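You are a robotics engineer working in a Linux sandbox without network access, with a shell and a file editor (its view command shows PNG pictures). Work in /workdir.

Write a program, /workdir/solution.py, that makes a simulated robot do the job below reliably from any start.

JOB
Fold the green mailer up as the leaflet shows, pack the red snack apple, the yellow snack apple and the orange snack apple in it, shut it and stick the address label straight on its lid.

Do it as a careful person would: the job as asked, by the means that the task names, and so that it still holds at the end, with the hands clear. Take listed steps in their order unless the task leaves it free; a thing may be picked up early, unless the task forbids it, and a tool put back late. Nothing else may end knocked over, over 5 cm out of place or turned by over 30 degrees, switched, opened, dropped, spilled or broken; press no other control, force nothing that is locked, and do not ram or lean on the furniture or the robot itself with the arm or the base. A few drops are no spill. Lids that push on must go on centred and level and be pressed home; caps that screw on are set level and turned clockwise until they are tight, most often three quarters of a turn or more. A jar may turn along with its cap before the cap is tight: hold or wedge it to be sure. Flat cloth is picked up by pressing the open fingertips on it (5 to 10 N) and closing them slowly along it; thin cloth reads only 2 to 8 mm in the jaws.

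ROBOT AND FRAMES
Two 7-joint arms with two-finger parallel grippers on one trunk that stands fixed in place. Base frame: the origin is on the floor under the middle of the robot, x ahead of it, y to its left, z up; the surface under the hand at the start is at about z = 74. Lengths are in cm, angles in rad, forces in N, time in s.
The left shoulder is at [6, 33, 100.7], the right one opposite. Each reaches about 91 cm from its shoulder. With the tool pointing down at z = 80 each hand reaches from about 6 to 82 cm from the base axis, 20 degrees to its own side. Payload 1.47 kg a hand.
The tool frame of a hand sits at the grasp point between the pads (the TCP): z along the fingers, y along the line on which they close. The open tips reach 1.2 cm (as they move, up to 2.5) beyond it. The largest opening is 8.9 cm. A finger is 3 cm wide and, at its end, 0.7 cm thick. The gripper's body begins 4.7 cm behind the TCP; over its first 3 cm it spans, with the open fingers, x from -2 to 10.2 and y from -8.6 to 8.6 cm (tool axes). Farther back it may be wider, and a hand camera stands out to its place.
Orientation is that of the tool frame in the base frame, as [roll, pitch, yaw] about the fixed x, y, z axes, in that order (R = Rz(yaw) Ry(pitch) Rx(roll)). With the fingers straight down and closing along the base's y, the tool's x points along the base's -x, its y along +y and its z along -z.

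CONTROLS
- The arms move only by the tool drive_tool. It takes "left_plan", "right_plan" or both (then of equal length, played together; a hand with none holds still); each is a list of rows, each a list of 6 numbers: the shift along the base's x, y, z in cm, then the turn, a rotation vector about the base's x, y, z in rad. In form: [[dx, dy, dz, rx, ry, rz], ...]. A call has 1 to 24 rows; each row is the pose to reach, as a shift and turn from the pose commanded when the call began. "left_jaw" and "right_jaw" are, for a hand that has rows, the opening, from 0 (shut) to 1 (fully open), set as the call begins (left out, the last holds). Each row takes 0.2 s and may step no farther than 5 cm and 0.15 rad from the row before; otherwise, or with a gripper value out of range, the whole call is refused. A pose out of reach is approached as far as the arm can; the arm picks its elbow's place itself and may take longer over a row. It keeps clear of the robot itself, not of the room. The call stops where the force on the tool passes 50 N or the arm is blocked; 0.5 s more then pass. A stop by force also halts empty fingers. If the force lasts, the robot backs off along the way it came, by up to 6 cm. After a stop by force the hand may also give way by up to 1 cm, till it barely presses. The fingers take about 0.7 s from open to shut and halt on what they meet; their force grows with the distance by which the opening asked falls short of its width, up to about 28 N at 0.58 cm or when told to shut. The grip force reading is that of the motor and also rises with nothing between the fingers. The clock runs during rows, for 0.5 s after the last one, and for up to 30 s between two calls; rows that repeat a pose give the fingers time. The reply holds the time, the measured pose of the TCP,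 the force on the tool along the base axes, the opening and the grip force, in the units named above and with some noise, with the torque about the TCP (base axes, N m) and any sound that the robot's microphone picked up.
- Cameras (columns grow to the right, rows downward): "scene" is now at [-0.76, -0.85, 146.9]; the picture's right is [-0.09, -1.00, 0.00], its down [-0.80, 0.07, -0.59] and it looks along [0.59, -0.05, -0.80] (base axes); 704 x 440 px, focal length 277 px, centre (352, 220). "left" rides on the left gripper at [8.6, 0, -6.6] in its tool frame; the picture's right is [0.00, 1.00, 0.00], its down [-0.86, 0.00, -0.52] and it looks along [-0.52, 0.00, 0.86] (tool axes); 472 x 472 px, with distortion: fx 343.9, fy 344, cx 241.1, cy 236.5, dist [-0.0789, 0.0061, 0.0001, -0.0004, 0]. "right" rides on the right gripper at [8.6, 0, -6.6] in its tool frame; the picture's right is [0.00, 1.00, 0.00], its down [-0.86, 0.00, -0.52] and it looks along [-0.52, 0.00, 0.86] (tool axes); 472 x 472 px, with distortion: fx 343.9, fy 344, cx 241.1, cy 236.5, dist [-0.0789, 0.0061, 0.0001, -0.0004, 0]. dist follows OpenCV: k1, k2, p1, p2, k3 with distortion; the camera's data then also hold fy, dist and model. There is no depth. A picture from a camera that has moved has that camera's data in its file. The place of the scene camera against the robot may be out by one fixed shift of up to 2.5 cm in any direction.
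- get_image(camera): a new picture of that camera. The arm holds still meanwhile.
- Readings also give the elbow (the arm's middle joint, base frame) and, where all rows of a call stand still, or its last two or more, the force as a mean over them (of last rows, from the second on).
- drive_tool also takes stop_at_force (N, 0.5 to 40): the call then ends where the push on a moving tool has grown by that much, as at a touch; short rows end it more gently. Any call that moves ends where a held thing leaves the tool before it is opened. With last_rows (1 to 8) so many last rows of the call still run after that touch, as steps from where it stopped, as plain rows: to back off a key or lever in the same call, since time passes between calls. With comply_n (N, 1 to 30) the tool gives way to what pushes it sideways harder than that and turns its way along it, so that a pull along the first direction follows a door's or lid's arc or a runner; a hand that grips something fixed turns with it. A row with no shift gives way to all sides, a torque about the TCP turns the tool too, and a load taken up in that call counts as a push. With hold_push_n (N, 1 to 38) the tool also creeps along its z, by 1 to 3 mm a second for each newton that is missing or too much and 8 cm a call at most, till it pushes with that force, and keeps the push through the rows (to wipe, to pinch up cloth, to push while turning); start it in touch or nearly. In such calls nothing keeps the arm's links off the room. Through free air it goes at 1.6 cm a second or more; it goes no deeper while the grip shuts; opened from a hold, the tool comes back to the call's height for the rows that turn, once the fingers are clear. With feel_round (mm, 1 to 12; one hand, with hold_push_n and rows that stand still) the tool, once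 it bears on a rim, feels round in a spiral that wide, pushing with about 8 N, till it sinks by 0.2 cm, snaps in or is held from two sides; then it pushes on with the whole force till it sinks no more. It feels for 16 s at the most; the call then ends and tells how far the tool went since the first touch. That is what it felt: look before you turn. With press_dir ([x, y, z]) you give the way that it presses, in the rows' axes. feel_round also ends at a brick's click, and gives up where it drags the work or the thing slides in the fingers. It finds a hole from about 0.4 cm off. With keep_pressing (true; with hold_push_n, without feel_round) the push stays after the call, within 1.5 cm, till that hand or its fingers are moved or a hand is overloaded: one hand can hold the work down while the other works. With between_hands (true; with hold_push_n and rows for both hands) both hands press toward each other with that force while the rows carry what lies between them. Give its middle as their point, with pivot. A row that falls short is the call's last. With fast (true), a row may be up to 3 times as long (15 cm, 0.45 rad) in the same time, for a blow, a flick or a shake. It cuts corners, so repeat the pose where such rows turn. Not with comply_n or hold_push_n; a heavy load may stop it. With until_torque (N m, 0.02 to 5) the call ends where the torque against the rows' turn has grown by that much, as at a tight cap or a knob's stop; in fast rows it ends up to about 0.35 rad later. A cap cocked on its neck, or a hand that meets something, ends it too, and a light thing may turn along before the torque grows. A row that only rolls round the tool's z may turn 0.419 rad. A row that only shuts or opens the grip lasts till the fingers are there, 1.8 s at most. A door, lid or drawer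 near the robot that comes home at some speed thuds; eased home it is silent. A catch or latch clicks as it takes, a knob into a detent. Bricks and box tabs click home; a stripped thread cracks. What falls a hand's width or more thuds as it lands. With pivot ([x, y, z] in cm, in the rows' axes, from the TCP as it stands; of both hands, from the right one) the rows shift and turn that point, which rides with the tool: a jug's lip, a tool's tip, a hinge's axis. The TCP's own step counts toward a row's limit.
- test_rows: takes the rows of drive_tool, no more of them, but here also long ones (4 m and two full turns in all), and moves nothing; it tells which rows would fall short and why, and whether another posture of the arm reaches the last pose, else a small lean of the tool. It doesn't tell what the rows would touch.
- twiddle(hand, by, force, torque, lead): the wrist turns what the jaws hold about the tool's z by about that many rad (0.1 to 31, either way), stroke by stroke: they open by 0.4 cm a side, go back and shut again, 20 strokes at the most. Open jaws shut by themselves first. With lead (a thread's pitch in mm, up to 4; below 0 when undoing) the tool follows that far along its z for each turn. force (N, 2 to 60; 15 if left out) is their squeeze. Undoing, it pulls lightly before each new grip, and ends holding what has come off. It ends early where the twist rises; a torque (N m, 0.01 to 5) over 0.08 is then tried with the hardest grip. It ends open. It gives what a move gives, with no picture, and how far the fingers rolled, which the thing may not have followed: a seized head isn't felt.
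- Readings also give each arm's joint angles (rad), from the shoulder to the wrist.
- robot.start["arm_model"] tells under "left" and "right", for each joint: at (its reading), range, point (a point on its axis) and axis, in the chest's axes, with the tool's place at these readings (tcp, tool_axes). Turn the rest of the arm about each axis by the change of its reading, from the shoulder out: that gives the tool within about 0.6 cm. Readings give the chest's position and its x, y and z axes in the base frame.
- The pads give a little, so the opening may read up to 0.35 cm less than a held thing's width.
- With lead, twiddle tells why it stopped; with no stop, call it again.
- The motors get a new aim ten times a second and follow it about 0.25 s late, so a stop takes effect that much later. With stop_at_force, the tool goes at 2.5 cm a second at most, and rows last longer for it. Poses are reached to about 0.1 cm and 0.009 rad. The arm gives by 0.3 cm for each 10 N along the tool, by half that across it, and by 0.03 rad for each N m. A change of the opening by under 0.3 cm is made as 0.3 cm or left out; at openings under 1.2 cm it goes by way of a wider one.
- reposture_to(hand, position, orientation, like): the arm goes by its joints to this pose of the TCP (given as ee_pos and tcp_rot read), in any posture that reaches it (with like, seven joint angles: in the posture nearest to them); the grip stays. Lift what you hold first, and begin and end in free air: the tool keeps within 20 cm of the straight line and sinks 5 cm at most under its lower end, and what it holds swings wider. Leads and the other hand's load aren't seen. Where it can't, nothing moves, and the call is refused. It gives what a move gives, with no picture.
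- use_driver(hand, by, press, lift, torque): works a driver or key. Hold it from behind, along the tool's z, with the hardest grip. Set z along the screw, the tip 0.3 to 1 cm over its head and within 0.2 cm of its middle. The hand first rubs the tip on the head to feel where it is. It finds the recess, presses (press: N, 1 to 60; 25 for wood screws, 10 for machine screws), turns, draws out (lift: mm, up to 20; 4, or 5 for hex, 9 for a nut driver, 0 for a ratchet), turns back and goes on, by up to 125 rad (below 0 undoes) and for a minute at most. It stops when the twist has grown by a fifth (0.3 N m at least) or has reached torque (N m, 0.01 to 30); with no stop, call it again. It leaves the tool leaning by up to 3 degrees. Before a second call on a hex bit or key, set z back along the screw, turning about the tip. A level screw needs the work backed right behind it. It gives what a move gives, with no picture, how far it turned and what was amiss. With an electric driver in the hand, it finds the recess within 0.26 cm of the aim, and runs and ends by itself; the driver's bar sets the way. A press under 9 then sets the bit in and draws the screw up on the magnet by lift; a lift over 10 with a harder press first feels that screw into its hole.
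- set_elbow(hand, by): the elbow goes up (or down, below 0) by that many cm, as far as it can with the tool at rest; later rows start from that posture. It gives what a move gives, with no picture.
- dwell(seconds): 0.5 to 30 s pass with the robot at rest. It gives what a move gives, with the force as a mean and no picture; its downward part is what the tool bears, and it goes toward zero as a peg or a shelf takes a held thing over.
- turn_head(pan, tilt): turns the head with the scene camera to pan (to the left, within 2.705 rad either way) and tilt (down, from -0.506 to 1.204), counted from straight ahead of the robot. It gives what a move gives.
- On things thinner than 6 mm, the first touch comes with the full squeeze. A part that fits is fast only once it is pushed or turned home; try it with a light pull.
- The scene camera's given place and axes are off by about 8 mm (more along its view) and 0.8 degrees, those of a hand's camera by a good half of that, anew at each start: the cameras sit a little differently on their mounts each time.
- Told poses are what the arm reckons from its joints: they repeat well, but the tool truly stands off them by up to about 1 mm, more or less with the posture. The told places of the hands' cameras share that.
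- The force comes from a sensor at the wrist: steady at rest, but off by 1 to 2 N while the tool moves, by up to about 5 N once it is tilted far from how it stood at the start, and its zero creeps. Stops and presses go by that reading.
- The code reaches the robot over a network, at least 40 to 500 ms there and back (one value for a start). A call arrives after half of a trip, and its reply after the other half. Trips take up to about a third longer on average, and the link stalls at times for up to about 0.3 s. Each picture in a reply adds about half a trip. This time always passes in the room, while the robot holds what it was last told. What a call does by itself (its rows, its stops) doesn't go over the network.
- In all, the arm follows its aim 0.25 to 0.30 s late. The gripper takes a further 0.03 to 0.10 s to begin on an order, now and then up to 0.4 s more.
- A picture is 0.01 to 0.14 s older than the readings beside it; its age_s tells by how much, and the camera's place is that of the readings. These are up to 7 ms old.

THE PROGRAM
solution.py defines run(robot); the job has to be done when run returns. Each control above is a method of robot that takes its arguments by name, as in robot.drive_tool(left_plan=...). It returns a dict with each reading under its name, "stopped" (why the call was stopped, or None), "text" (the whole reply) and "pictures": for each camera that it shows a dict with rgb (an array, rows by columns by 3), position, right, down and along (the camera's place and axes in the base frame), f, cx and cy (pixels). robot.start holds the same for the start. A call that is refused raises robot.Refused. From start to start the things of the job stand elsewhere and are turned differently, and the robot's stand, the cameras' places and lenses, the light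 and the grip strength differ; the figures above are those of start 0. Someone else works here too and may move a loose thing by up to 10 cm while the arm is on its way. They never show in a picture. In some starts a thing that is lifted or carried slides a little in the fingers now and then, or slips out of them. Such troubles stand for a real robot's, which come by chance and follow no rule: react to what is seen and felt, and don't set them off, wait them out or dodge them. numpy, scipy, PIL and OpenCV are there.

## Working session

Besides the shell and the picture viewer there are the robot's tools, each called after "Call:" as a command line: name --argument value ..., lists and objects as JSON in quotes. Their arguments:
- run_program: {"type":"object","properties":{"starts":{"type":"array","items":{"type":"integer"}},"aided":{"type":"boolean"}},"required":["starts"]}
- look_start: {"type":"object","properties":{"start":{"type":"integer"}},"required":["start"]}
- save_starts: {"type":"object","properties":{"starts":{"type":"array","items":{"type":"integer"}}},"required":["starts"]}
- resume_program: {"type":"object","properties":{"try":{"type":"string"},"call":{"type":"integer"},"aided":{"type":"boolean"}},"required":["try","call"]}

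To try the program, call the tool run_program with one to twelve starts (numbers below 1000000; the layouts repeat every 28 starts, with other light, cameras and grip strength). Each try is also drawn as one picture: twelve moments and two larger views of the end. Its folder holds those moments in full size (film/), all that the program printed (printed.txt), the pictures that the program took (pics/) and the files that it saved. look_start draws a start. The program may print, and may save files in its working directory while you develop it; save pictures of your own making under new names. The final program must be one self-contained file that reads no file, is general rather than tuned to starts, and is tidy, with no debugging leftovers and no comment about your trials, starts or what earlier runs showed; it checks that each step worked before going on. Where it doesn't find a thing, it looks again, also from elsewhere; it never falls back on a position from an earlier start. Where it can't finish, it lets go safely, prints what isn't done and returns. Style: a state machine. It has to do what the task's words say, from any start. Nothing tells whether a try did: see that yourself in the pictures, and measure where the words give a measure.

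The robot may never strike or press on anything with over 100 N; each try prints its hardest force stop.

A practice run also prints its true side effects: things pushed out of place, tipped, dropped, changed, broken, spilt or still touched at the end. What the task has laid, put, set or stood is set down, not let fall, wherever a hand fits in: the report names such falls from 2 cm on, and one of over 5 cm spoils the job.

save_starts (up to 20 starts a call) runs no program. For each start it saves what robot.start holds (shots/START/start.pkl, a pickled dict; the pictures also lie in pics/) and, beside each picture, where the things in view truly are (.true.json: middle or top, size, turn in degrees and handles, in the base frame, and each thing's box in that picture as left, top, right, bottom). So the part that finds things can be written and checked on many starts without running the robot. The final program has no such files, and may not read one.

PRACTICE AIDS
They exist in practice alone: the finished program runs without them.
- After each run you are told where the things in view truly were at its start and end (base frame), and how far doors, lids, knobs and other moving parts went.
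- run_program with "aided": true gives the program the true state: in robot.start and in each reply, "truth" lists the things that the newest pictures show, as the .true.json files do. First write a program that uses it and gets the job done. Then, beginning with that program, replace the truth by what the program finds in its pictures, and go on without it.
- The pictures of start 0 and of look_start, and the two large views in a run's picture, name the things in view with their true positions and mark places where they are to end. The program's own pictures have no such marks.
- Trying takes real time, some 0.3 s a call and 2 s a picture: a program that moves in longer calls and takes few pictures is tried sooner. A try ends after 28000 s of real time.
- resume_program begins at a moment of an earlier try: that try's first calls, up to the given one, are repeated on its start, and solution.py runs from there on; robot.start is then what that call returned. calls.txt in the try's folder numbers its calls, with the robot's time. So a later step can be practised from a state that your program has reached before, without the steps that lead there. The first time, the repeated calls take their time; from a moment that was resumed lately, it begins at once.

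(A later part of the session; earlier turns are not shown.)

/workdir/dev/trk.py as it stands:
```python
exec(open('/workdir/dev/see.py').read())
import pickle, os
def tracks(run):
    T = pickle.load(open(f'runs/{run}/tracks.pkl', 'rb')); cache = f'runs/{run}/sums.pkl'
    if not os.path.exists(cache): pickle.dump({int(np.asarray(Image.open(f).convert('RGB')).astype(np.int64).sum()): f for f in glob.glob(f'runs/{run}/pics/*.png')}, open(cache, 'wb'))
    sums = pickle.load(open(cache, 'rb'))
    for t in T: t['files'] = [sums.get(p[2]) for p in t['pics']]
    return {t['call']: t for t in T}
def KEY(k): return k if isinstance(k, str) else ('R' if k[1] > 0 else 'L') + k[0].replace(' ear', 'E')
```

```bash
cd /workdir; cat dev/lg.sh; W=190 dev/lg.sh runs/049_start7/log.txt '== peel' '== smooth' | head -90
```

```text
#!/bin/bash
# dev/lg.sh log 'from-regex' 'to-regex' : compact log view
sed -n "/$2/,/${3:-^END}/p" $1 | grep -vE " pic (scene|left|right)| dwell" | sed -E 's/ J\[[^]]*\] E\[[^]]*\]//g; s/ mm [0-9.]+ stray [0-9.]+ cpu [0-9.]+//; s/travel\/travel/tr/; s/the force on the tool changed by as much.*//; s/  +/ /g; s/\[ /[/g' | cut -c1-${W:-200}
== peel call 449 t=838 apples []
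 450 843s stand_aside/tr L [-43.61 -10.95 38.62] F[0 0 -1] g0.0
 451 846s stand_aside/tr R [32.37 -10.53 38.56] F[0 0 0] g0.0
 453 851s peel/tr L [-36.6 9.32 23.28] F[0 0 -1] g8.88
LABEL 454 63 {'x': 60.67, 'y': 35.37, 'yaw': -94.5} truth (60.8, 35.2, 81.5, -94.0, 0) (48.0, -5.9, 74.1, -92.0, 0)
 455 857s poise_at_label/tr L [-41.6 5.15 18.97] F[1 0 -1] g4.41
 456 862s poise_at_label/tr L [-46.63 3.2 16.78] F[0 -1 -2] g4.41
LABEL 458 65 {'x': 60.93, 'y': 35.12, 'yaw': -94.82} truth (60.8, 35.2, 81.5, -94.0, 0) (48.0, -5.9, 74.1, -92.0, 0)
 459 864s peel/peel_label L [-44.37 6.05 10. ] F[1 -1 -1] g4.41
 460 865s peel/peel_label L [-44.14 9.05 8.75] F[1 -1 -1] g4.41
 461 867s peel/peel_label/grip L [-44.09 9.16 8.84] F[1 1 1] g0.03
 462 869s peel/peel_label L [-42.51 9.95 11.26] F[1 -1 -2] g0.03
 463 871s peel/peel_label L [-42.11 8.85 21.73] F[1 -1 -1] g0.03
== stick call 463 t=871 apples []
 464 874s lookout/tr R [17.83 -2.97 16.97] F[-1 0 0] g0.0
SEE 467 (47.67,-5.74,-90.3) | front=92/89 back=87/91 lid=94/91 tuck=88 Router=90/90 Rtop=81/81 Rinner=99/99 RfrontE=92 RbackE=95 Rwing=172/103 Louter=90/90 Ltop=81/86 Linner=99/93 LfrontE=92
 468 879s hover_label/tr L [-1.29 -4.53 21.14] F[1 -1 -2] g0.03
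 469 880s stick/hover_label L [-1.3 -4.54 15.13] F[1 -1 -1] g0.03
 472 884s hanging_label/tr R [4.48 5.78 26.7 ] F[0 0 0] g0.0
 474 887s hanging_label/tr R [7.99 -0.92 26.77] F[0 0 0] g0.0
LABEL 475 72 {'x': 0.09, 'y': -0.0, 'yaw': -0.28, 'droop': -23.83, 'sag': -10.42, 'curl': -2.74} truth (46.8, -7.1, 87.1, -92.0, 33) (48.0, -5.9, 74.1, -92.0, 0)
SEE 477 (47.47,-5.70,-91.7) err [0.18 0.54 0.1 ] -0.3 tilt 0 | front=92/89 back=87/91 lid=94/91 tuck=88/88 Router=90/90 Rtop=81/81 Rinner=99/99 RfrontE=92/90 RbackE=95 Rwing=172/103 Louter=9
 478 890s stick/lay_label L [-0.14 -2.51 13.49] F[1 -1 -1] g0.03
 479 895s stick/lay_label L [-0.87 -3.42 8.94] F[1 -1 -1] g0.03
 480 897s lay_label/tr R [5.19 3.75 12.27] F[0 0 0] g0.0
 482 900s stick/lay_label/dab R [4.99 3.81 7.88] F[0 0 1] g0.0
 483 902s stick/lay_label/dab R [4.99 3.84 7.21] F[0 0 1] g0.0 STOP stopped in row 5 (right hand): 
 484 903s stick/lay_label/dab R [5.02 3.79 8.08] F[0 0 0] g0.0
 485 904s stick/lay_label/grip L [-0.81 -3.42 8.91] F[1 -1 -1] g1.59
 486 906s stick/lay_label L [-2.75 -5.97 10.11] F[1 -1 -1] g1.59
 487 908s stick/lay_label L [-12.69 -9.25 22.08] F[1 -1 -2] g1.59
== smooth call 487 t=908 apples []
```

View /workdir/runs/049_start7/film.png

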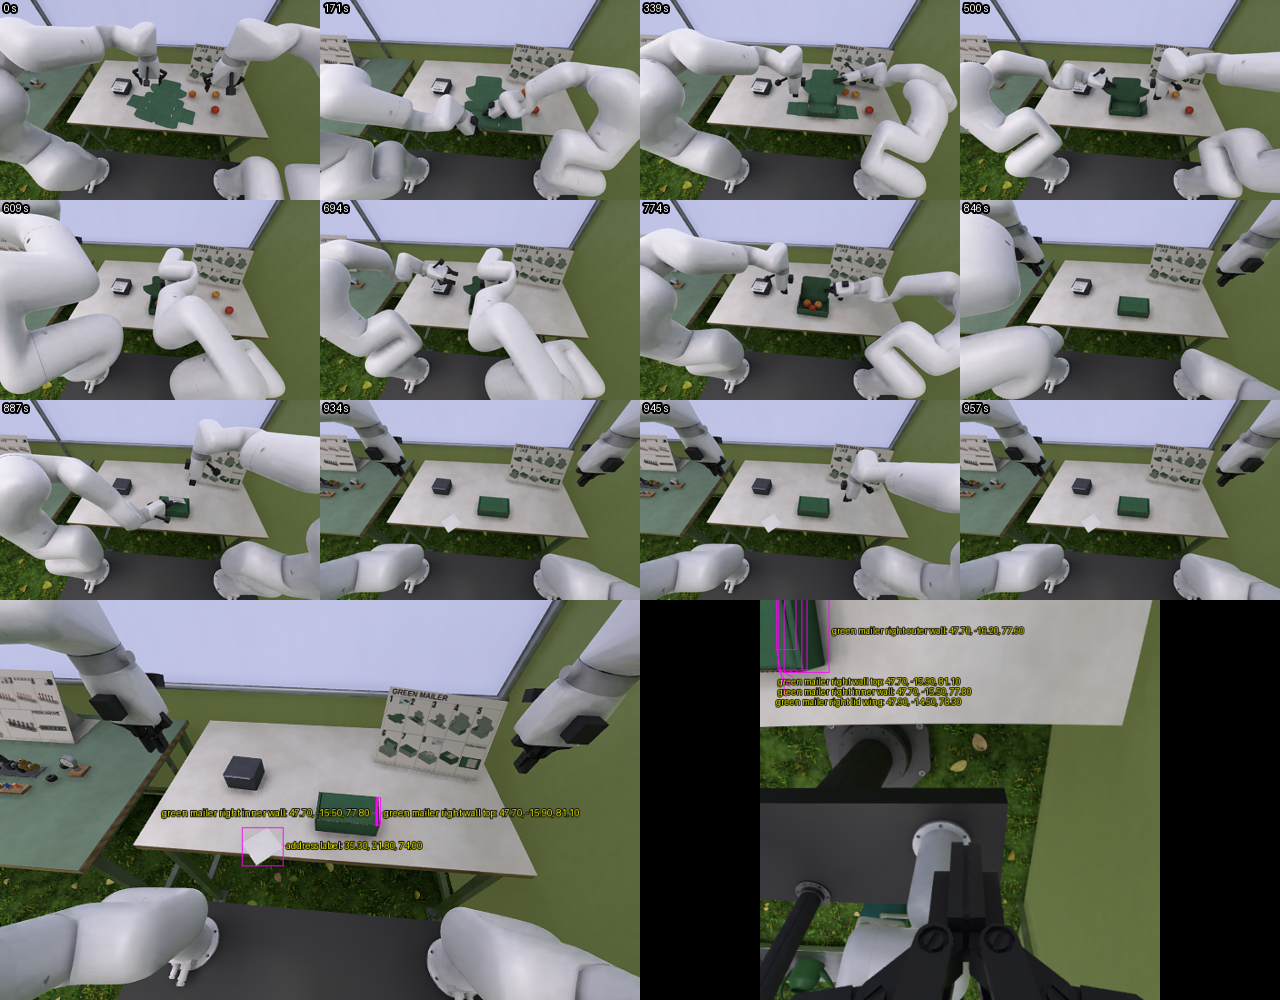

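```bash
cd /workdir && for s in 10 1 3 12 0; do echo "#### $s"; W=150 dev/lg.sh runs/049_start$s/log.txt '== stick' '== smooth' | grep -E "LABEL|lay_label|dab"; done; ls runs/049_start7/film runs/049_start7/pics | tail -50
```

```text
#### 10
LABEL 546 69 {'x': -0.16, 'y': -0.16, 'yaw': 0.37, 'droop': -21.72, 'sag': -10.04, 'curl': -3.06} truth (47.0, -6.9, 87.2, -92.0, 33) (48.2, -5.8, 74.
 549 974s stick/lay_label L [-0.1 -2.62 13.24] F[0 1 1] g0.03
 550 979s stick/lay_label L [-0.79 -3.41 8.87] F[0 1 1] g0.03
 551 980s lay_label/tr R [5.12 3.39 12.19] F[0 0 0] g0.0
 552 982s stick/lay_label/dab R [5.19 3.48 7.92] F[0 -1 0] g0.0
 553 983s stick/lay_label/dab R [5.17 3.43 7.05] F[0 0 0] g0.0 STOP stopped in row 6 (right hand): 
 554 984s stick/lay_label/dab R [5.19 3.41 7.96] F[0 0 0] g0.0
 555 985s stick/lay_label/grip L [-0.71 -3.39 8.87] F[0 1 1] g1.6
 556 987s stick/lay_label L [-2.72 -5.84 10.06] F[0 1 1] g1.6
 557 990s stick/lay_label L [-12.55 -8.84 22.14] F[0 1 1] g1.6
#### 1
LABEL 473 78 {'x': -0.22, 'y': -0.07, 'yaw': 0.14, 'droop': -22.2, 'sag': -9.61, 'curl': -2.81} truth (46.8, -6.7, 87.2, -92.0, 33) (47.9, -5.8, 74.1,
 476 820s stick/lay_label L [0.02 -2.62 13.3 ] F[0 -1 0] g0.05
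 477 825s stick/lay_label L [-0.54 -3.45 8.84] F[0 -1 0] g0.05
 478 826s lay_label/tr R [5.06 3.74 12.23] F[0 0 0] g0.0
 479 827s stick/lay_label/dab R [5.07 3.66 7.86] F[1 0 0] g0.0
 480 829s stick/lay_label/dab R [5.05 3.69 7.16] F[0 0 0] g0.0 STOP stopped in row 5 (right hand): 
 481 830s stick/lay_label/dab R [5.07 3.67 8.04] F[1 0 -1] g0.0
 482 831s stick/lay_label/grip L [-0.49 -3.4 8.8 ] F[0 0 -1] g1.61
 483 833s stick/lay_label L [-2.46 -5.93 10.06] F[0 -1 0] g1.61
 484 834s stick/lay_label L [-12.43 -9.12 22. ] F[0 -1 0] g1.61
#### 3
LABEL 475 73 {'x': 0.0, 'y': -0.08, 'yaw': 0.32, 'droop': -22.2, 'sag': -10.35, 'curl': -2.83} truth (46.6, -7.0, 87.2, -91.0, 33) (47.8, -5.8, 74.1, 
 478 809s stick/lay_label L [-0.18 -2.79 13.36] F[-1 -1 0] g0.03
 479 814s stick/lay_label L [-0.83 -3.59 8.96] F[-1 -1 0] g0.03
 480 815s lay_label/tr R [5.22 3.51 12.25] F[0 0 2] g0.0
 481 816s stick/lay_label/dab R [5.21 3.52 7.94] F[0 0 1] g0.0
 482 818s stick/lay_label/dab R [5.23 3.53 7.13] F[0 0 2] g0.0 STOP stopped in row 5 (right hand): 
 483 819s stick/lay_label/dab R [5.25 3.46 8.02] F[0 0 1] g0.0
 484 820s stick/lay_label/grip L [-0.75 -3.56 8.96] F[-1 -1 0] g1.6
 485 822s stick/lay_label L [-2.68 -6.1 10.11] F[-1 -1 0] g1.6
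 486 824s stick/lay_label L [-12.66 -9.29 22.14] F[-1 -1 0] g1.6
#### 12
LABEL 513 77 {'x': -0.29, 'y': 0.2, 'yaw': 0.45, 'droop': -21.63, 'sag': -10.83, 'curl': -2.89} truth (46.8, -6.7, 87.0, -91.0, 33) (47.6, -5.8, 74.1,
 516 854s stick/lay_label L [0.08 -3.04 13.44] F[0 1 3] g0.05
 517 859s stick/lay_label L [-0.61 -3.76 9.08] F[1 1 3] g0.05
 518 861s lay_label/tr R [5.11 3.6 12.26] F[0 0 0] g0.0
 519 862s stick/lay_label/dab R [5.03 3.56 7.94] F[0 0 0] g0.0
 520 864s stick/lay_label/dab R [5.02 3.58 7.23] F[0 0 2] g0.0 STOP stopped in row 5 (right hand): 
 521 866s stick/lay_label/dab R [5.08 3.61 7.97] F[1 0 0] g0.0
 522 867s stick/lay_label/grip L [-0.54 -3.74 9.06] F[1 1 3] g1.6
 523 868s stick/lay_label L [-2.53 -6.27 10.27] F[1 2 2] g1.6
 524 870s stick/lay_label L [-12.5 -9.43 22.21] F[1 1 2] g1.6
#### 0
LABEL 499 71 {'x': -0.06, 'y': 0.37, 'yaw': -0.16, 'droop': -22.63, 'sag': -11.17, 'curl': -2.94} truth (47.8, -6.8, 87.0, -92.0, 33) (48.4, -5.7, 74.
 502 946s stick/lay_label L [0.04 -3.01 13.55] F[2 -2 2] g0.04
 503 951s stick/lay_label L [-0.72 -3.84 9.18] F[1 -1 1] g0.04
 504 953s lay_label/tr R [5.15 3.68 12.2 ] F[0 0 -1] g0.0
 505 954s stick/lay_label/dab R [5.13 3.67 7.93] F[1 0 -1] g0.0
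 506 956s stick/lay_label/dab R [5.1 3.73 7.14] F[1 0 0] g0.0 STOP stopped in row 6 (right hand): 
 507 957s stick/lay_label/dab R [5.11 3.65 8.01] F[1 0 -1] g0.0
 508 958s stick/lay_label/grip L [-0.7 -3.77 9.15] F[1 -1 1] g1.58
 509 960s stick/lay_label L [-2.7 -6.27 10.36] F[1 -1 1] g1.58
 510 962s stick/lay_label L [-12.66 -9.48 22.42] F[1 -1 1] g1.58
489_scene.json
489_scene.png
490_left.json
490_left.png
498_scene.json
498_scene.png
499_right.json
499_right.png
502_scene.json
502_scene.png
503_left.json
503_left.png
505_right.json
505_right.png
507_right.json
507_right.png
508_scene.json
508_scene.png
509_right.json
509_right.png
524_scene.json
524_scene.png
525_right.json
525_right.png
529_scene.json
529_scene.png
531_scene.json
531_scene.png
532_right.json
532_right.png
534_scene.json
534_scene.png
536_scene.json
536_scene.png
537_right.json
537_right.png
539_scene.json
539_scene.png
541_scene.json
541_scene.png
542_right.json
542_right.png
544_scene.json
544_scene.png
546_scene.json
546_scene.png
547_right.json
547_right.png
549_scene.json
549_scene.png
```

```bash
cd /workdir && for s in 3 12; do echo "#### $s"; W=220 dev/lg.sh runs/049_start$s/log.txt '== smooth' | grep -vE "dab"; done;  W=250 dev/lg.sh runs/049_start1/log.txt '== smooth' | head -12; cat dev/ov.py | head -40; cat dev/mont.py
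```

```text
#### 3
== smooth call 486 t=824 apples []
 487 829s stand_aside/tr L [-38.04 -10.87 35.46] F[0 0 0] g1.6
 488 830s stand_aside/tr L [-43.63 -10.87 38.51] F[0 0 0] g1.6
 489 832s lookout/tr R [18. -3.04 16.99] F[0 0 1] g0.0
SEE 491 (45.47,-4.90,-92.9) err [-0.11 0.22 0.1 ] -1.1 tilt 0 | front=90/89 back=88/91 lid=96/91 tuck=88/88 Router=90/90 Rtop=81/81 Rinner=99/98 RfrontE=92/90 RbackE=95 Rwing=103/103 Louter=90 Ltop=81/81 Linner=99/98 Lfr
 492 834s smooth_label/tr R [5.06 3.44 9.68] F[0 0 1] g0.0
 520 869s smooth/smooth_label R [8.56 -3.13 21.76] F[0 0 1] g0.0
 521 870s look_inside/tr R [2.97 -4.45 16.98] F[0 0 1] g0.0
SEE 523 (45.31,-4.82,-93.5) err [-0.05 0.39 0.1 ] -0.5 tilt 0 | front=90/89 back=88/91 lid=96/92 tuck=88/88 Router=90/90 Rtop=81/81 Rinner=99/98 RfrontE=92/90 RbackE=95 Rwing=103/103 Louter=90/90 Ltop=81/81 Linner=99/98 
LABEL 523 75 {'x': 45.19, 'y': -6.83, 'yaw': -92.19} truth (45.3, -6.7, 81.0, -92.0, 2) (45.7, -4.8, 74.1, -94.0, 0)
 524 874s stand_aside/tr R [33.62 -6.3 38.54] F[0 0 1] g0.0
END 525 874.0
#### 12
== smooth call 524 t=870 apples []
 525 876s stand_aside/tr L [-36.74 -10.73 35.01] F[0 1 1] g1.6
 526 878s stand_aside/tr L [-43.6 -10.65 38.58] F[0 0 0] g1.6
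 527 879s lookout/tr R [18.03 -3. 16.79] F[0 0 0] g0.0
SEE 530 (44.64,-4.12,-99.1) err [0.17 0.09 0.1 ] 0.1 tilt 0 | front=90/89 back=88/91 lid=96/90 tuck=88/90 Router=90/90 Rtop=81/81 Rinner=99/98 RfrontE=92 RbackE=95 Rwing=103/103 Louter=90 Ltop=81/86 Linner=99/93 LfrontE=
 531 883s smooth_label/tr R [5.26 3.44 9.75] F[0 0 0] g0.0
 560 918s smooth/smooth_label R [8.54 -3.23 21.82] F[0 0 0] g0.0
 561 919s look_inside/tr R [2.93 -4.58 17. ] F[0 0 0] g0.0
SEE 563 (44.42,-4.04,-99.2) err [0.21 0.32 0.1 ] 0.2 tilt 0 | front=90/89 back=88/91 lid=96/92 tuck=88/88 Router=90/90 Rtop=81/81 Rinner=99/98 RfrontE=92/90 RbackE=95 Rwing=103/103 Louter=90/90 Ltop=81/86 Linner=99/93 Lf
LABEL 563 78 {'x': 44.48, 'y': -5.94, 'yaw': -98.01} truth (44.5, -6.1, 81.0, -98.0, 2) (44.7, -4.3, 74.1, -99.0, 0)
 564 923s stand_aside/tr R [34.65 -1.93 38.55] F[0 0 0] g0.0
END 565 922.9
== smooth call 484 t=834 apples []
 485 841s stand_aside/tr L [-37.1 -11.49 41.74] F[0 -1 0] g1.61
 486 843s stand_aside/tr L [-43.41 -11.64 38.48] F[-1 0 0] g1.61
 487 844s lookout/tr R [18.05 -3.02 16.92] F[0 0 -1] g0.0
SEE 489 (47.56,-5.65,-90.5) err [0.15 0.24 0.1 ] -1.5 tilt 0 | front=89/89 back=87/91 lid=98/91 tuck=88/88 Router=90/90 Rtop=81/91 Rinner=99/89 RfrontE=92/90 RbackE=95 Rwing=172/103 Louter=90/90 Ltop=81/88 Linner=99/91 LfrontE=92 LbackE=95 Lwing=95
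TROUBLE smooth lid stands at 98 degrees
 490 846s back_off/grip R [17.96 -3.31 16.91] F[1 0 -1] g2.99
 491 848s back_off R [18. -3.36 30.95] F[0 0 -1] g2.99
 492 851s stand_aside/tr R [32.47 -10.21 38.46] F[0 0 -1] g2.99
SEE 493 (47.84,-5.57,-91.9) | front=89 back=87 lid=98 tuck=88 Router=90/90 Rtop=81/91 Rinner=99/89 RfrontE=92/90 RbackE=95 Rwing=172/103 Louter=90 Ltop=81 Linner=99 LfrontE=92 LbackE=95 Lwing=95
 494 854s lookout/tr R [17.98 -3.01 17.04] F[0 0 -1] g0.0
SEE 496 (47.56,-5.66,-90.6) | front=89/89 back=87/91 lid=98/91 tuck=88/88 Router=90/90 Rtop=81/91 Rinner=99/89 RfrontE=92/90 RbackE=95 Rwing=172/103 Louter=90/90 Ltop=81/88 Linner=99/91 LfrontE=92 LbackE=95 Lwing=95
# ov.py [-c] run:call ... overlays of the belief (-c: with colour classes)
exec(open('/workdir/dev/trk.py').read())
ims = []; C = '-c' in sys.argv; H = '-h' in sys.argv
for a in sys.argv[1:]:
    if a[0] == '-': continue
    run, calls = a.split(':'); T = tracks(run)
    for c in calls.split(','):
        t = T[int(c)]
        for f in t['files'][H:]:
            im = overlay(f, MAILER, t['after']); k = classes(V(f))
            if 'scene' in f: im, k = [cv2.resize(x[70:340, 215:485], (472, 472), interpolation=cv2.INTER_CUBIC) for x in (im, k)]
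            cv2.putText(im, f'{run[-2:]}:{c} {f[-13:-4]}', (4, 16), 0, .5, (255, 0, 0), 1); ims += [im] + [k] * C
show(ims, 4, 0.8)
import sys
from PIL import Image,ImageDraw
# mont.py out cols scale files...
out,cols,sc=sys.argv[1],int(sys.argv[2]),float(sys.argv[3])
fs=sys.argv[4:]
ims=[Image.open(f).convert('RGB') for f in fs]
ims=[i.resize((int(i.width*sc),int(i.height*sc)),Image.LANCZOS) for i in ims]
w=max(i.width for i in ims);h=max(i.height for i in ims)
W=Image.new('RGB',(w*cols,h*((len(ims)+cols-1)//cols)))
for k,i in enumerate(ims):
    ImageDraw.Draw(i).text((3,3),fs[k].split('/')[-1],fill=(255,255,0))
    W.paste(i,(w*(k%cols),h*(k//cols)))
W.save(out)
```

```bash
cd /workdir && ls runs/049_start7/film; grep -n " pic " runs/049_start7/log.txt | tail -24 | cut -c1-100; grep -n "LABEL\b" dev/log.py; sed -n 1,200p dev/log.py
```

```text
00_0s.png
01_171s.png
02_339s.png
03_500s.png
04_609s.png
05_694s.png
06_774s.png
07_846s.png
08_887s.png
09_934s.png
10_945s.png
11_957s.png
530:  458 862s pic left peel/view
540:  466 875s pic scene look/track/view
541:  467 875s pic right look/track/view
545:  470 880s pic scene stick/hanging_label/view
546:  471 880s pic left stick/hanging_label/view
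548:  473 884s pic right stick/hanging_label/view
550:  475 887s pic right stick/hanging_label/view
552:  476 887s pic scene stick/track/view
553:  477 887s pic right stick/track/view
570:  492 919s pic scene look/track/view
571:  493 919s pic right look/track/view
577:  497 926s pic scene back_off/track/view
580:  499 930s pic scene look/track/view
581:  500 930s pic right look/track/view
586:  502 934s pic scene back_off/track/view
589:  504 937s pic scene look/track/view
590:  505 937s pic right look/track/view
595:  507 941s pic scene back_off/track/view
598:  509 945s pic scene look/track/view
599:  510 945s pic right look/track/view
604:  512 949s pic scene back_off/track/view
607:  514 952s pic scene look/track/view
608:  515 952s pic right look/track/view
611:  517 957s pic scene view
58:    fit0 = LABEL.fit
62:            log('LABEL', dev.n, n, {k: round(float(out[k]), 2) for k in spreads}, 'truth', dev.truth.get('L'), dev.truth.get('M'))
65:    labels = []; LABEL.fit = label_fit


# ---- dev logger (not part of the final program)
import pickle, traceback, time, base64, zlib
np.set_printoptions(precision=2, suppress=True, linewidth=200)
SHORT = lambda n: n[13:].replace('right ', 'R').replace('left ', 'L').replace(' wall', '').replace('wall ', '').replace(' ear', 'E').replace('lid wing', 'wing').replace(' flap', '')
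def KEY(k): return k if isinstance(k, str) else ('R' if k[1] > 0 else 'L') + k[0].replace(' ear', 'E')
LOG = open('log.txt', 'w', buffering=1)
def log(*a): print(*a, file=LOG)
SNAP = None
class Dev:
    def __init__(s, robot):
        s.r = robot; s.start = dict(robot.start); s.Refused = robot.Refused; s.n = 0; s.job = None; s.truth = {}; s.t = 0; s.pics = []
        if SNAP: s.start['arm_model'] = SNAP['model']; s.n = SNAP['call']
    def __getattr__(s, name):
        f = getattr(s.r, name)
        def call(**kw):
            names = [x.name for x in traceback.extract_stack() if x.name not in ('<module>', 'run', 'play', 'move', '<lambda>', 'call', 'wrapped', 'together', 'traced', '<listcomp>', '_run_code', '_run_module_as_main', 'run_path', '_run_module_code', 'g')]
            where = '/'.join(names[-3:])
            try: rep = f(**kw)
            except s.Refused as e: log('  REFUSED', where, str(e)[:200]); raise
            s.n += 1; s.t = rep.get('time', s.t)
            for t in rep.get('truth', []) if rep.get('pictures') else []:
                if 'now' in t: s.truth[SHORT(t['name'])] = t['now']
                if t['name'] == 'green mailer': s.truth['M'] = (*t['centre'], t['yaw'], t['tilt'])
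                if t['name'] == 'snack apple': s.truth.setdefault('A', set()).add(tuple(t['centre']))
                if t['name'] == 'address label': s.truth['L'] = (*t['centre'], t['yaw'], t['tilt'])
            if name == 'get_image':
                p = rep['pictures'][kw['camera']]; s.pics.append((s.n, kw['camera'], int(np.asarray(p['rgb']).astype(np.int64).sum())))
                log(f'  {s.n} {s.t:.0f}s pic {kw["camera"]} {where}'); return rep
            F = s.job.eyes.box if s.job and 'x' in s.job.eyes.state else Frame(0, 0, 0); out = []
            for h in ('left', 'right'):
                if h + '_plan' in kw or kw.get('hand') == h or np.linalg.norm(rep[h + '_wrist_force']) > 4:
                    P = Pose(rep[h + '_ee_pos'], Rotation.from_euler('xyz', rep[h + '_tcp_rot']).as_matrix()); g = rep[h + '_finger_gap']
                    out.append(f"{h[0].upper() if h + '_plan' in kw else h[0]} {F.local(P.back(-tip_reach(g)).p)} F{np.round(np.array(rep[h + '_wrist_force']) @ F.R).astype(int)} g{g}" + f" J{np.round(rep[h + '_joint angles'], 1)} E{np.round(rep[h + '_elbow']).astype(int)}")
            heard = rep['text'].partition('heard:')[2].split('\n')[0]
            log(f'  {s.n} {s.t:.0f}s {where if name == "drive_tool" else name}', *out, *(['STOP', rep['stopped'][:90]] if rep.get('stopped') else []), *(['HEARD', heard] if heard else []))
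            return rep
        return call
def instrument(job, dev):
    tracks = []
    def traced(name):
        f = getattr(job.eyes, name)
        def g(*a, **kw):
            before = dict(job.eyes.state); t0 = time.process_time()
            if name != 'calibrate': dev.truth = {}
            try: return f(*a, **kw)
            finally:
                st, T = job.eyes.state, dev.truth; M = T.get('M')
                hinges = ' '.join(f"{KEY(k)}={st[k]:.0f}" + (f"/{T[KEY(k)]:.0f}" if KEY(k) in T else '') for k in MAILER.panels if abs(st[k]) > 1.5 or abs(T.get(KEY(k), 0)) > 1.5)
                err = f"err {frame_of(st).local(M[:3]).round(2)} {signed(M[3] - st['yaw']):.1f} tilt {M[4]}" if M else ''
                mm = f'mm {job.eyes.mismatch(st):.3f} stray {job.eyes.stray(st):.3f}' if job.eyes.views else ''
                log(f"SEE {dev.n} ({st['x']:.2f},{st['y']:.2f},{st['yaw']:.1f}) {err} {mm} cpu {time.process_time() - t0:.1f} | {hinges}", *([sorted(T['A'])] if 'A' in T and job.packed else []))
                tracks.append(dict(call=dev.n, before=before, after=dict(st), truth=dict(T), args=list(a[1:]), pics=dev.pics[-len(job.eyes.views):] if name != 'calibrate' else list(dev.pics)))
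                pickle.dump(tracks, open('tracks.pkl', 'wb'))
        setattr(job.eyes, name, g)
    traced('track'); traced('calibrate')
    fit0 = LABEL.fit
    def label_fit(state, spreads, views, *a):
        out, n = fit0(state, spreads, views, *a)
        if len(views) > 1:
            log('LABEL', dev.n, n, {k: round(float(out[k]), 2) for k in spreads}, 'truth', dev.truth.get('L'), dev.truth.get('M'))
            labels.append(dict(call=dev.n, before={**state, 'root': vars(state.get('root', ORIGIN))}, after={k: out[k] for k in spreads}, spreads=spreads, args=a, pics=dev.pics[-len(views):])); pickle.dump(labels, open('labels.pkl', 'wb'))
        return out, n
    labels = []; LABEL.fit = label_fit
    def wrap(name, f):
        def wrapped():
            log(f'== {name} call {dev.n} t={dev.t:.0f} apples {[a.round(1).tolist() for a in job.apples]}')
            if job.plan:
                fr = lambda b: (b.x, b.y, b.yaw)
                snap = dict(state=name, call=dev.n, model=dev.start['arm_model'], eyes=dict(job.eyes.state), 
                            room={**{k: v for k, v in vars(job.room).items() if k not in ('feeder', 'to_leaflet')}}, leaflet=np.packbits(job.room.to_leaflet < Room.BLUR), feeder=fr(job.room.feeder),
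                            holder=job.holder and job.holder.name, hold_at=job.hold_at and (fr(job.hold_at[0]), *job.hold_at[1:]), apples=job.apples, packed=job.packed, labelled=job.labelled, pinch=job.pinch and tuple(job.pinch),
                            aims={a.name: (a.aim.p, a.aim.R) for a in job.bot.arms})
                open(f'snap_{dev.n:03d}_{name.replace(" ", "_")}.txt', 'w').write(base64.b64encode(zlib.compress(pickle.dumps(snap, 4))).decode())
            if name in STOP_AT: return 'done'
            try: nxt = f()
            except (Trouble, dev.Refused) as e: log('TROUBLE', name, e); raise
            if name == 'survey': log('PLAN edge', job.room.line, 'right', job.room.right, 'feeder', vars(job.room.feeder)['origin'], job.room.feeder.yaw, dev.truth.get('L'), sorted(dev.truth.get('A', [])), {k: (job.plan.hands[k].name[0], round(b.x), b.y, b.yaw) for k, b in job.plan.stations.items()})
            return nxt
        return wrapped
    job.states = {k: wrap(k, f) for k, f in job.states.items()}
STOP_AT = ()
DEV_TRIES = None
def run(robot):
    dev = Dev(robot); job = dev.job = Job(dev); instrument(job, dev)
    if DEV_TRIES: job.TRIES = DEV_TRIES
    if SNAP:
        S = SNAP; job.eyes.state = {**job.eyes.state, **S['eyes']}
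        r = job.room = Room.__new__(Room); vars(r).update(S['room']); r.feeder = Frame(*S['feeder']); sh = Room.POINTS.shape[:2]
        m = np.unpackbits(S['leaflet'])[:sh[0] * sh[1]].reshape(sh); r.to_leaflet = Room.CELL * (cv2.distanceTransform(1 - m, cv2.DIST_L2, 5) - cv2.distanceTransform(m, cv2.DIST_L2, 5)) + Room.BLUR
        job.plan = Plan(job.bot, r); job.holder = S['holder'] and getattr(job, S['holder']); job.hold_at = S['hold_at'] and (Frame(*S['hold_at'][0]), *S['hold_at'][1:])
        job.apples, job.packed, job.pinch = S['apples'], S['packed'], S['pinch'] and Pinch(*S['pinch'])
        job.labelled = S.get('labelled', False)
        for a in job.bot.arms: a.aim = Pose(*S['aims'][a.name]); a.jaw = a.gap if a.gap > 1.2 else 0
    try: job.run(*([SNAP['state']] if SNAP else []))
    except Exception: log(traceback.format_exc()); raise
    finally:
        for c in ('scene',): job.eyes.view(c)
        log('END', dev.n, dev.t)
```

View /workdir/runs/049_start3/film.png

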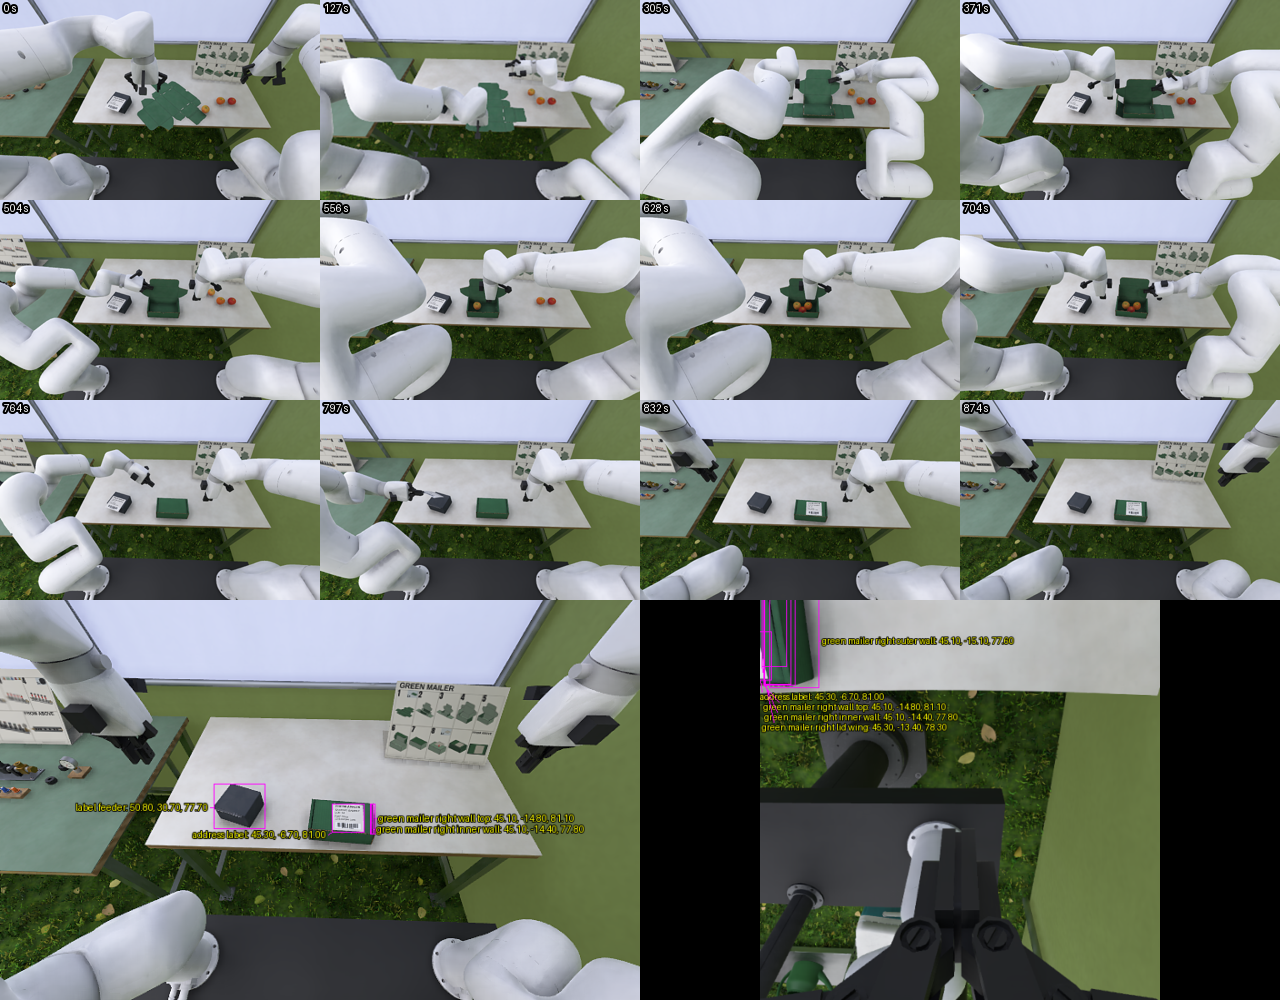

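```bash
cd /workdir && for s in 7 1 8 14 3 10 12 0; do echo "#### $s"; grep -E "^== (left|right) (latch|flap)|^== place|HEARD|seat_side|TROUBLE|STOP.*latch" runs/049_start$s/log.txt | sed -E 's/ J\[[^]]*\] E\[[^]]*\]//g; s/  +/ /g; s/apples.*//' | cut -c1-150; done
```

```text
#### 7
== left flap call 167 t=322 
== left latch call 193 t=368 
 223 423s seat_side/travel/travel L [-11.47 -4.57 12.56] F[0 0 0] g0.0 r [ 6.94 6.02 16.93] F[-1 1 8] g0.33
 224 425s seat_side/travel/travel L [-9.3 -1.02 11.07] F[ 0 -1 0] g0.0 r [ 6.94 6.03 16.93] F[-1 0 8] g0.33
 225 426s latch/seat_side L [-9.33 -1.05 8. ] F[0 0 0] g0.0 r [ 6.95 6.02 16.93] F[-1 1 8] g0.33
 226 429s latch/seat_side L [-9.2 -1.04 7.1 ] F[-3 -3 13] g0.0 r [ 6.95 6. 16.93] F[-1 0 8] g0.33 HEARD click, click
 227 430s latch/seat_side L [-15.98 -2.07 16. ] F[0 0 0] g0.0 r [ 6.95 6.01 16.93] F[0 0 7] g0.33
== right flap call 231 t=439 
== right latch call 260 t=495 
 290 547s lookout/travel/travel R [18.86 -7.24 17.25] F[0 0 0] g0.0 HEARD click, click
== place call 293 t=550 
TROUBLE smooth lid stands at 97 degrees
TROUBLE shut lid stands at 97 degrees
TROUBLE shut lid stands at 97 degrees
TROUBLE shut lid stands at 97 degrees
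#### 1
== left flap call 155 t=275 
== left latch call 180 t=315 
 211 367s seat_side/travel/travel L [-14.74 -0.87 11.01] F[ 0 -1 0] g0.0 r [ 7.06 5.99 16.97] F[-1 0 9] g0.32
 212 370s seat_side/travel/travel L [-9.39 -0.96 10.94] F[0 0 0] g0.0 r [ 7.05 5.98 16.96] F[-1 0 8] g0.32
 213 371s latch/seat_side L [-9.4 -1.03 7.97] F[0 0 0] g0.0 r [ 7.05 5.98 16.96] F[-1 0 9] g0.32
 214 373s latch/seat_side L [-9.31 -1.07 7.26] F[-1 0 1] g0.0 STOP stopped in row 8 (left hand): the force on the tool changed by as much as was asked
 215 375s latch/seat_side L [-15.98 -1.99 15.9 ] F[ 0 -1 0] g0.0
== right flap call 219 t=383 
== right latch call 248 t=433 
 280 488s seat_side/travel/travel R [10.62 -1.22 14.68] F[ 0 0 -1] g0.0 HEARD click, click
 281 491s seat_side/travel/travel R [ 9.41 -1.01 10.98] F[0 0 0] g0.0
 282 492s latch/seat_side R [ 9.47 -0.98 7.97] F[0 0 0] g0.0
 283 494s latch/seat_side R [ 9.34 -0.89 7.14] F[ 0 -1 3] g0.0 STOP stopped in row 8 (right hand): the force on the tool changed by as much as was ask
 284 496s latch/seat_side R [16.07 -2.06 15.91] F[0 0 0] g0.0
== place call 289 t=505 
TROUBLE smooth lid stands at 98 degrees
TROUBLE shut lid stands at 98 degrees
TROUBLE shut lid stands at 98 degrees
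TROUBLE shut lid stands at 98 degrees
#### 8
== left flap call 183 t=357 
== left latch call 209 t=402 
 240 457s seat_side/travel/travel L [-11.46 -4.44 12.5 ] F[0 0 0] g0.0 r [ 7.11 5.89 16.91] F[1 0 8] g0.32 HEARD click, click
 241 460s seat_side/travel/travel L [-9.38 -0.96 11.03] F[ 0 -1 0] g0.0 r [ 7.11 5.89 16.9 ] F[2 0 8] g0.32
 242 461s latch/seat_side L [-9.39 -1.01 7.99] F[ 0 -1 0] g0.0 r [ 7.11 5.89 16.9 ] F[1 0 8] g0.32
 243 463s latch/seat_side L [-9.27 -1.01 7.05] F[-1 -6 13] g0.0 r [ 7.11 5.87 16.9 ] F[0 0 7] g0.32
 244 465s latch/seat_side L [-16.05 -2.03 15.99] F[ 0 -1 0] g0.0 r [ 7.11 5.89 16.9 ] F[2 0 8] g0.32
== right flap call 248 t=473 
== right latch call 277 t=527 
 309 585s seat_side/travel/travel l [-6.91 5.75 16.89] F[ 0 -1 8] g0.29 R [10.57 -1.21 14.64] F[ 0 1 -1] g0.0
 310 588s seat_side/travel/travel l [-6.91 5.76 16.89] F[ 1 -1 9] g0.29 R [ 9.44 -1.02 11.06] F[ 1 1 -1] g0.0
 311 589s latch/seat_side l [-6.91 5.75 16.89] F[ 0 -1 9] g0.29 R [ 9.41 -1.04 7.98] F[ 1 1 -1] g0.0
 312 591s latch/seat_side R [ 9.38 -1.02 7.18] F[1 0 0] g0.0 STOP stopped in row 8 (right hand): the force on the tool changed by as much as was asked
 313 593s latch/seat_side R [15.99 -2.06 15.97] F[ 1 0 -1] g0.0
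== place call 317 t=601 
TROUBLE peel the label is out of reach
TROUBLE peel the label is out of reach
TROUBLE peel the label is out of reach
#### 14
== left flap call 155 t=281 
== left latch call 181 t=329 
TROUBLE left latch ('outer', -1) stands at 52 degrees
== left latch call 221 t=400 
TROUBLE left latch the side flap does not roll in
== left latch call 250 t=454 
== right flap call 250 t=454 
== right latch call 274 t=495 
TROUBLE right latch ('outer', 1) stands at 52 degrees
== right latch call 313 t=561 
TROUBLE right latch the side flap does not roll in
== right latch call 340 t=609 
TROUBLE right latch the side flap does not roll in
#### 3
== left flap call 173 t=305 
== left latch call 202 t=355 
 233 409s lookout/travel/travel L [-18. -2.91 17.05] F[0 0 0] g0.0 r [ 6.89 6.1 16.74] F[ 0 -1 9] g0.31 HEARD click, click
== right flap call 235 t=409 
== right latch call 265 t=460 
 292 501s lookout/travel/travel l [-6.77 5.74 16.91] F[ 0 -1 7] g0.31 R [18.04 -3.3 16.9 ] F[0 1 1] g0.0 HEARD click, click
== place call 295 t=504 
#### 10
== left flap call 186 t=345 
== left latch call 213 t=394 
 245 449s seat_side/travel/travel L [-11.49 -4.52 12.49] F[1 0 1] g0.0 r [ 6.78 5.9 16.82] F[-4 0 10] g0.32 HEARD click, click
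 246 451s seat_side/travel/travel L [-9.36 -1.02 11.03] F[0 0 1] g0.0 r [ 6.78 5.9 16.83] F[-3 0 10] g0.32
 247 452s latch/seat_side L [-9.4 -1.02 7.98] F[0 0 0] g0.0 r [ 6.78 5.89 16.82] F[-3 0 10] g0.32
 248 455s latch/seat_side L [-9.29 -0.96 7.17] F[-3 -2 14] g0.0 r [ 6.76 5.89 16.82] F[-4 0 10] g0.32
 249 456s latch/seat_side L [-16.04 -2. 16.02] F[0 0 1] g0.0 r [ 6.78 5.89 16.82] F[-3 0 10] g0.32
== right flap call 253 t=465 
TROUBLE right flap the side flap is not curled
== right flap call 293 t=533 
== right latch call 312 t=563 
 340 607s lookout/travel/travel l [-5.98 5.83 17.11] F[ 0 1 13] g0.29 R [18. -3.32 16.88] F[ 0 -1 0] g0.0 HEARD click, click
== place call 343 t=610 
TROUBLE peel the label does not come off
 559 998s stand_aside/travel/travel L [-43.41 -11.56 38.38] F[0 1 2] g1.6 HEARD thud
TROUBLE smooth lid stands at 98 degrees
TROUBLE shut lid stands at 98 degrees
TROUBLE shut lid stands at 98 degrees
TROUBLE shut lid stands at 98 degrees
#### 12
TROUBLE slide the blank did not follow the fingers
== left flap call 183 t=315 
== left latch call 210 t=356 
 241 405s seat_side/travel/travel L [-11.47 -4.47 12.58] F[0 0 0] g0.0 r [ 7.05 6.07 16.7 ] F[0 0 9] g0.33 HEARD click, click
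 242 407s seat_side/travel/travel L [-9.38 -0.97 11. ] F[ 0 -1 0] g0.0 r [ 7.06 6.07 16.71] F[0 0 9] g0.33
 243 408s latch/seat_side L [-9.38 -0.99 8. ] F[0 0 0] g0.0 r [ 7.05 6.07 16.7 ] F[0 0 9] g0.33
 244 410s latch/seat_side L [-9.4 -0.94 7.21] F[0 1 2] g0.0 STOP stopped in row 8 (left hand): the force on the tool changed by as much as was asked; 
 245 412s latch/seat_side L [-16.08 -2.04 15.96] F[0 0 0] g0.0
== right flap call 249 t=420 
== right latch call 303 t=505 
 331 548s lookout/travel/travel l [-6.91 5.8 16.86] F[-1 1 12] g0.33 R [17.95 -3.28 16.89] F[0 0 0] g0.0 HEARD click, click
== place call 334 t=551 
#### 0
== left flap call 178 t=343 
== left latch call 204 t=390 
 235 450s seat_side/travel/travel L [-11.52 -4.57 12.61] F[0 0 0] g0.0 r [ 7.02 6. 16.87] F[-1 1 6] g0.32
 236 453s seat_side/travel/travel L [-9.52 -1.02 11.01] F[0 0 0] g0.0 r [ 7.02 6.01 16.87] F[-1 1 5] g0.32
 237 454s latch/seat_side L [-9.4 -1.03 8.1 ] F[0 0 0] g0.0 r [ 7.02 6.01 16.86] F[-1 1 6] g0.32
 238 456s latch/seat_side L [-9.35 -1. 7.16] F[-3 -3 13] g0.0 r [ 7.01 5.98 16.87] F[-1 1 5] g0.32 HEARD click, click
 239 459s latch/seat_side L [-15.96 -2.06 16.1 ] F[0 0 0] g0.0 r [ 7.03 5.99 16.87] F[-1 0 6] g0.32
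== right flap call 243 t=468 
== right latch call 276 t=528 
 309 591s seat_side/travel/travel R [11.43 -4.46 12.48] F[ 0 0 -1] g0.0
 310 594s seat_side/travel/travel R [ 9.4 -1. 11.01] F[ 0 0 -1] g0.0
 311 595s latch/seat_side R [ 9.34 -0.99 7.94] F[ 0 -1 -1] g0.0
 312 598s latch/seat_side R [ 9.35 -0.93 7.24] F[ 0 -1 2] g0.0 STOP stopped in row 8 (right hand): the force on the tool changed by as much as was ask
 313 599s latch/seat_side R [16.11 -2.13 15.81] F[ 0 0 -1] g0.0
== place call 318 t=609 
TROUBLE smooth lid stands at 98 degrees
TROUBLE shut lid stands at 98 degrees
TROUBLE shut lid stands at 98 degrees
TROUBLE shut lid stands at 98 degrees
```

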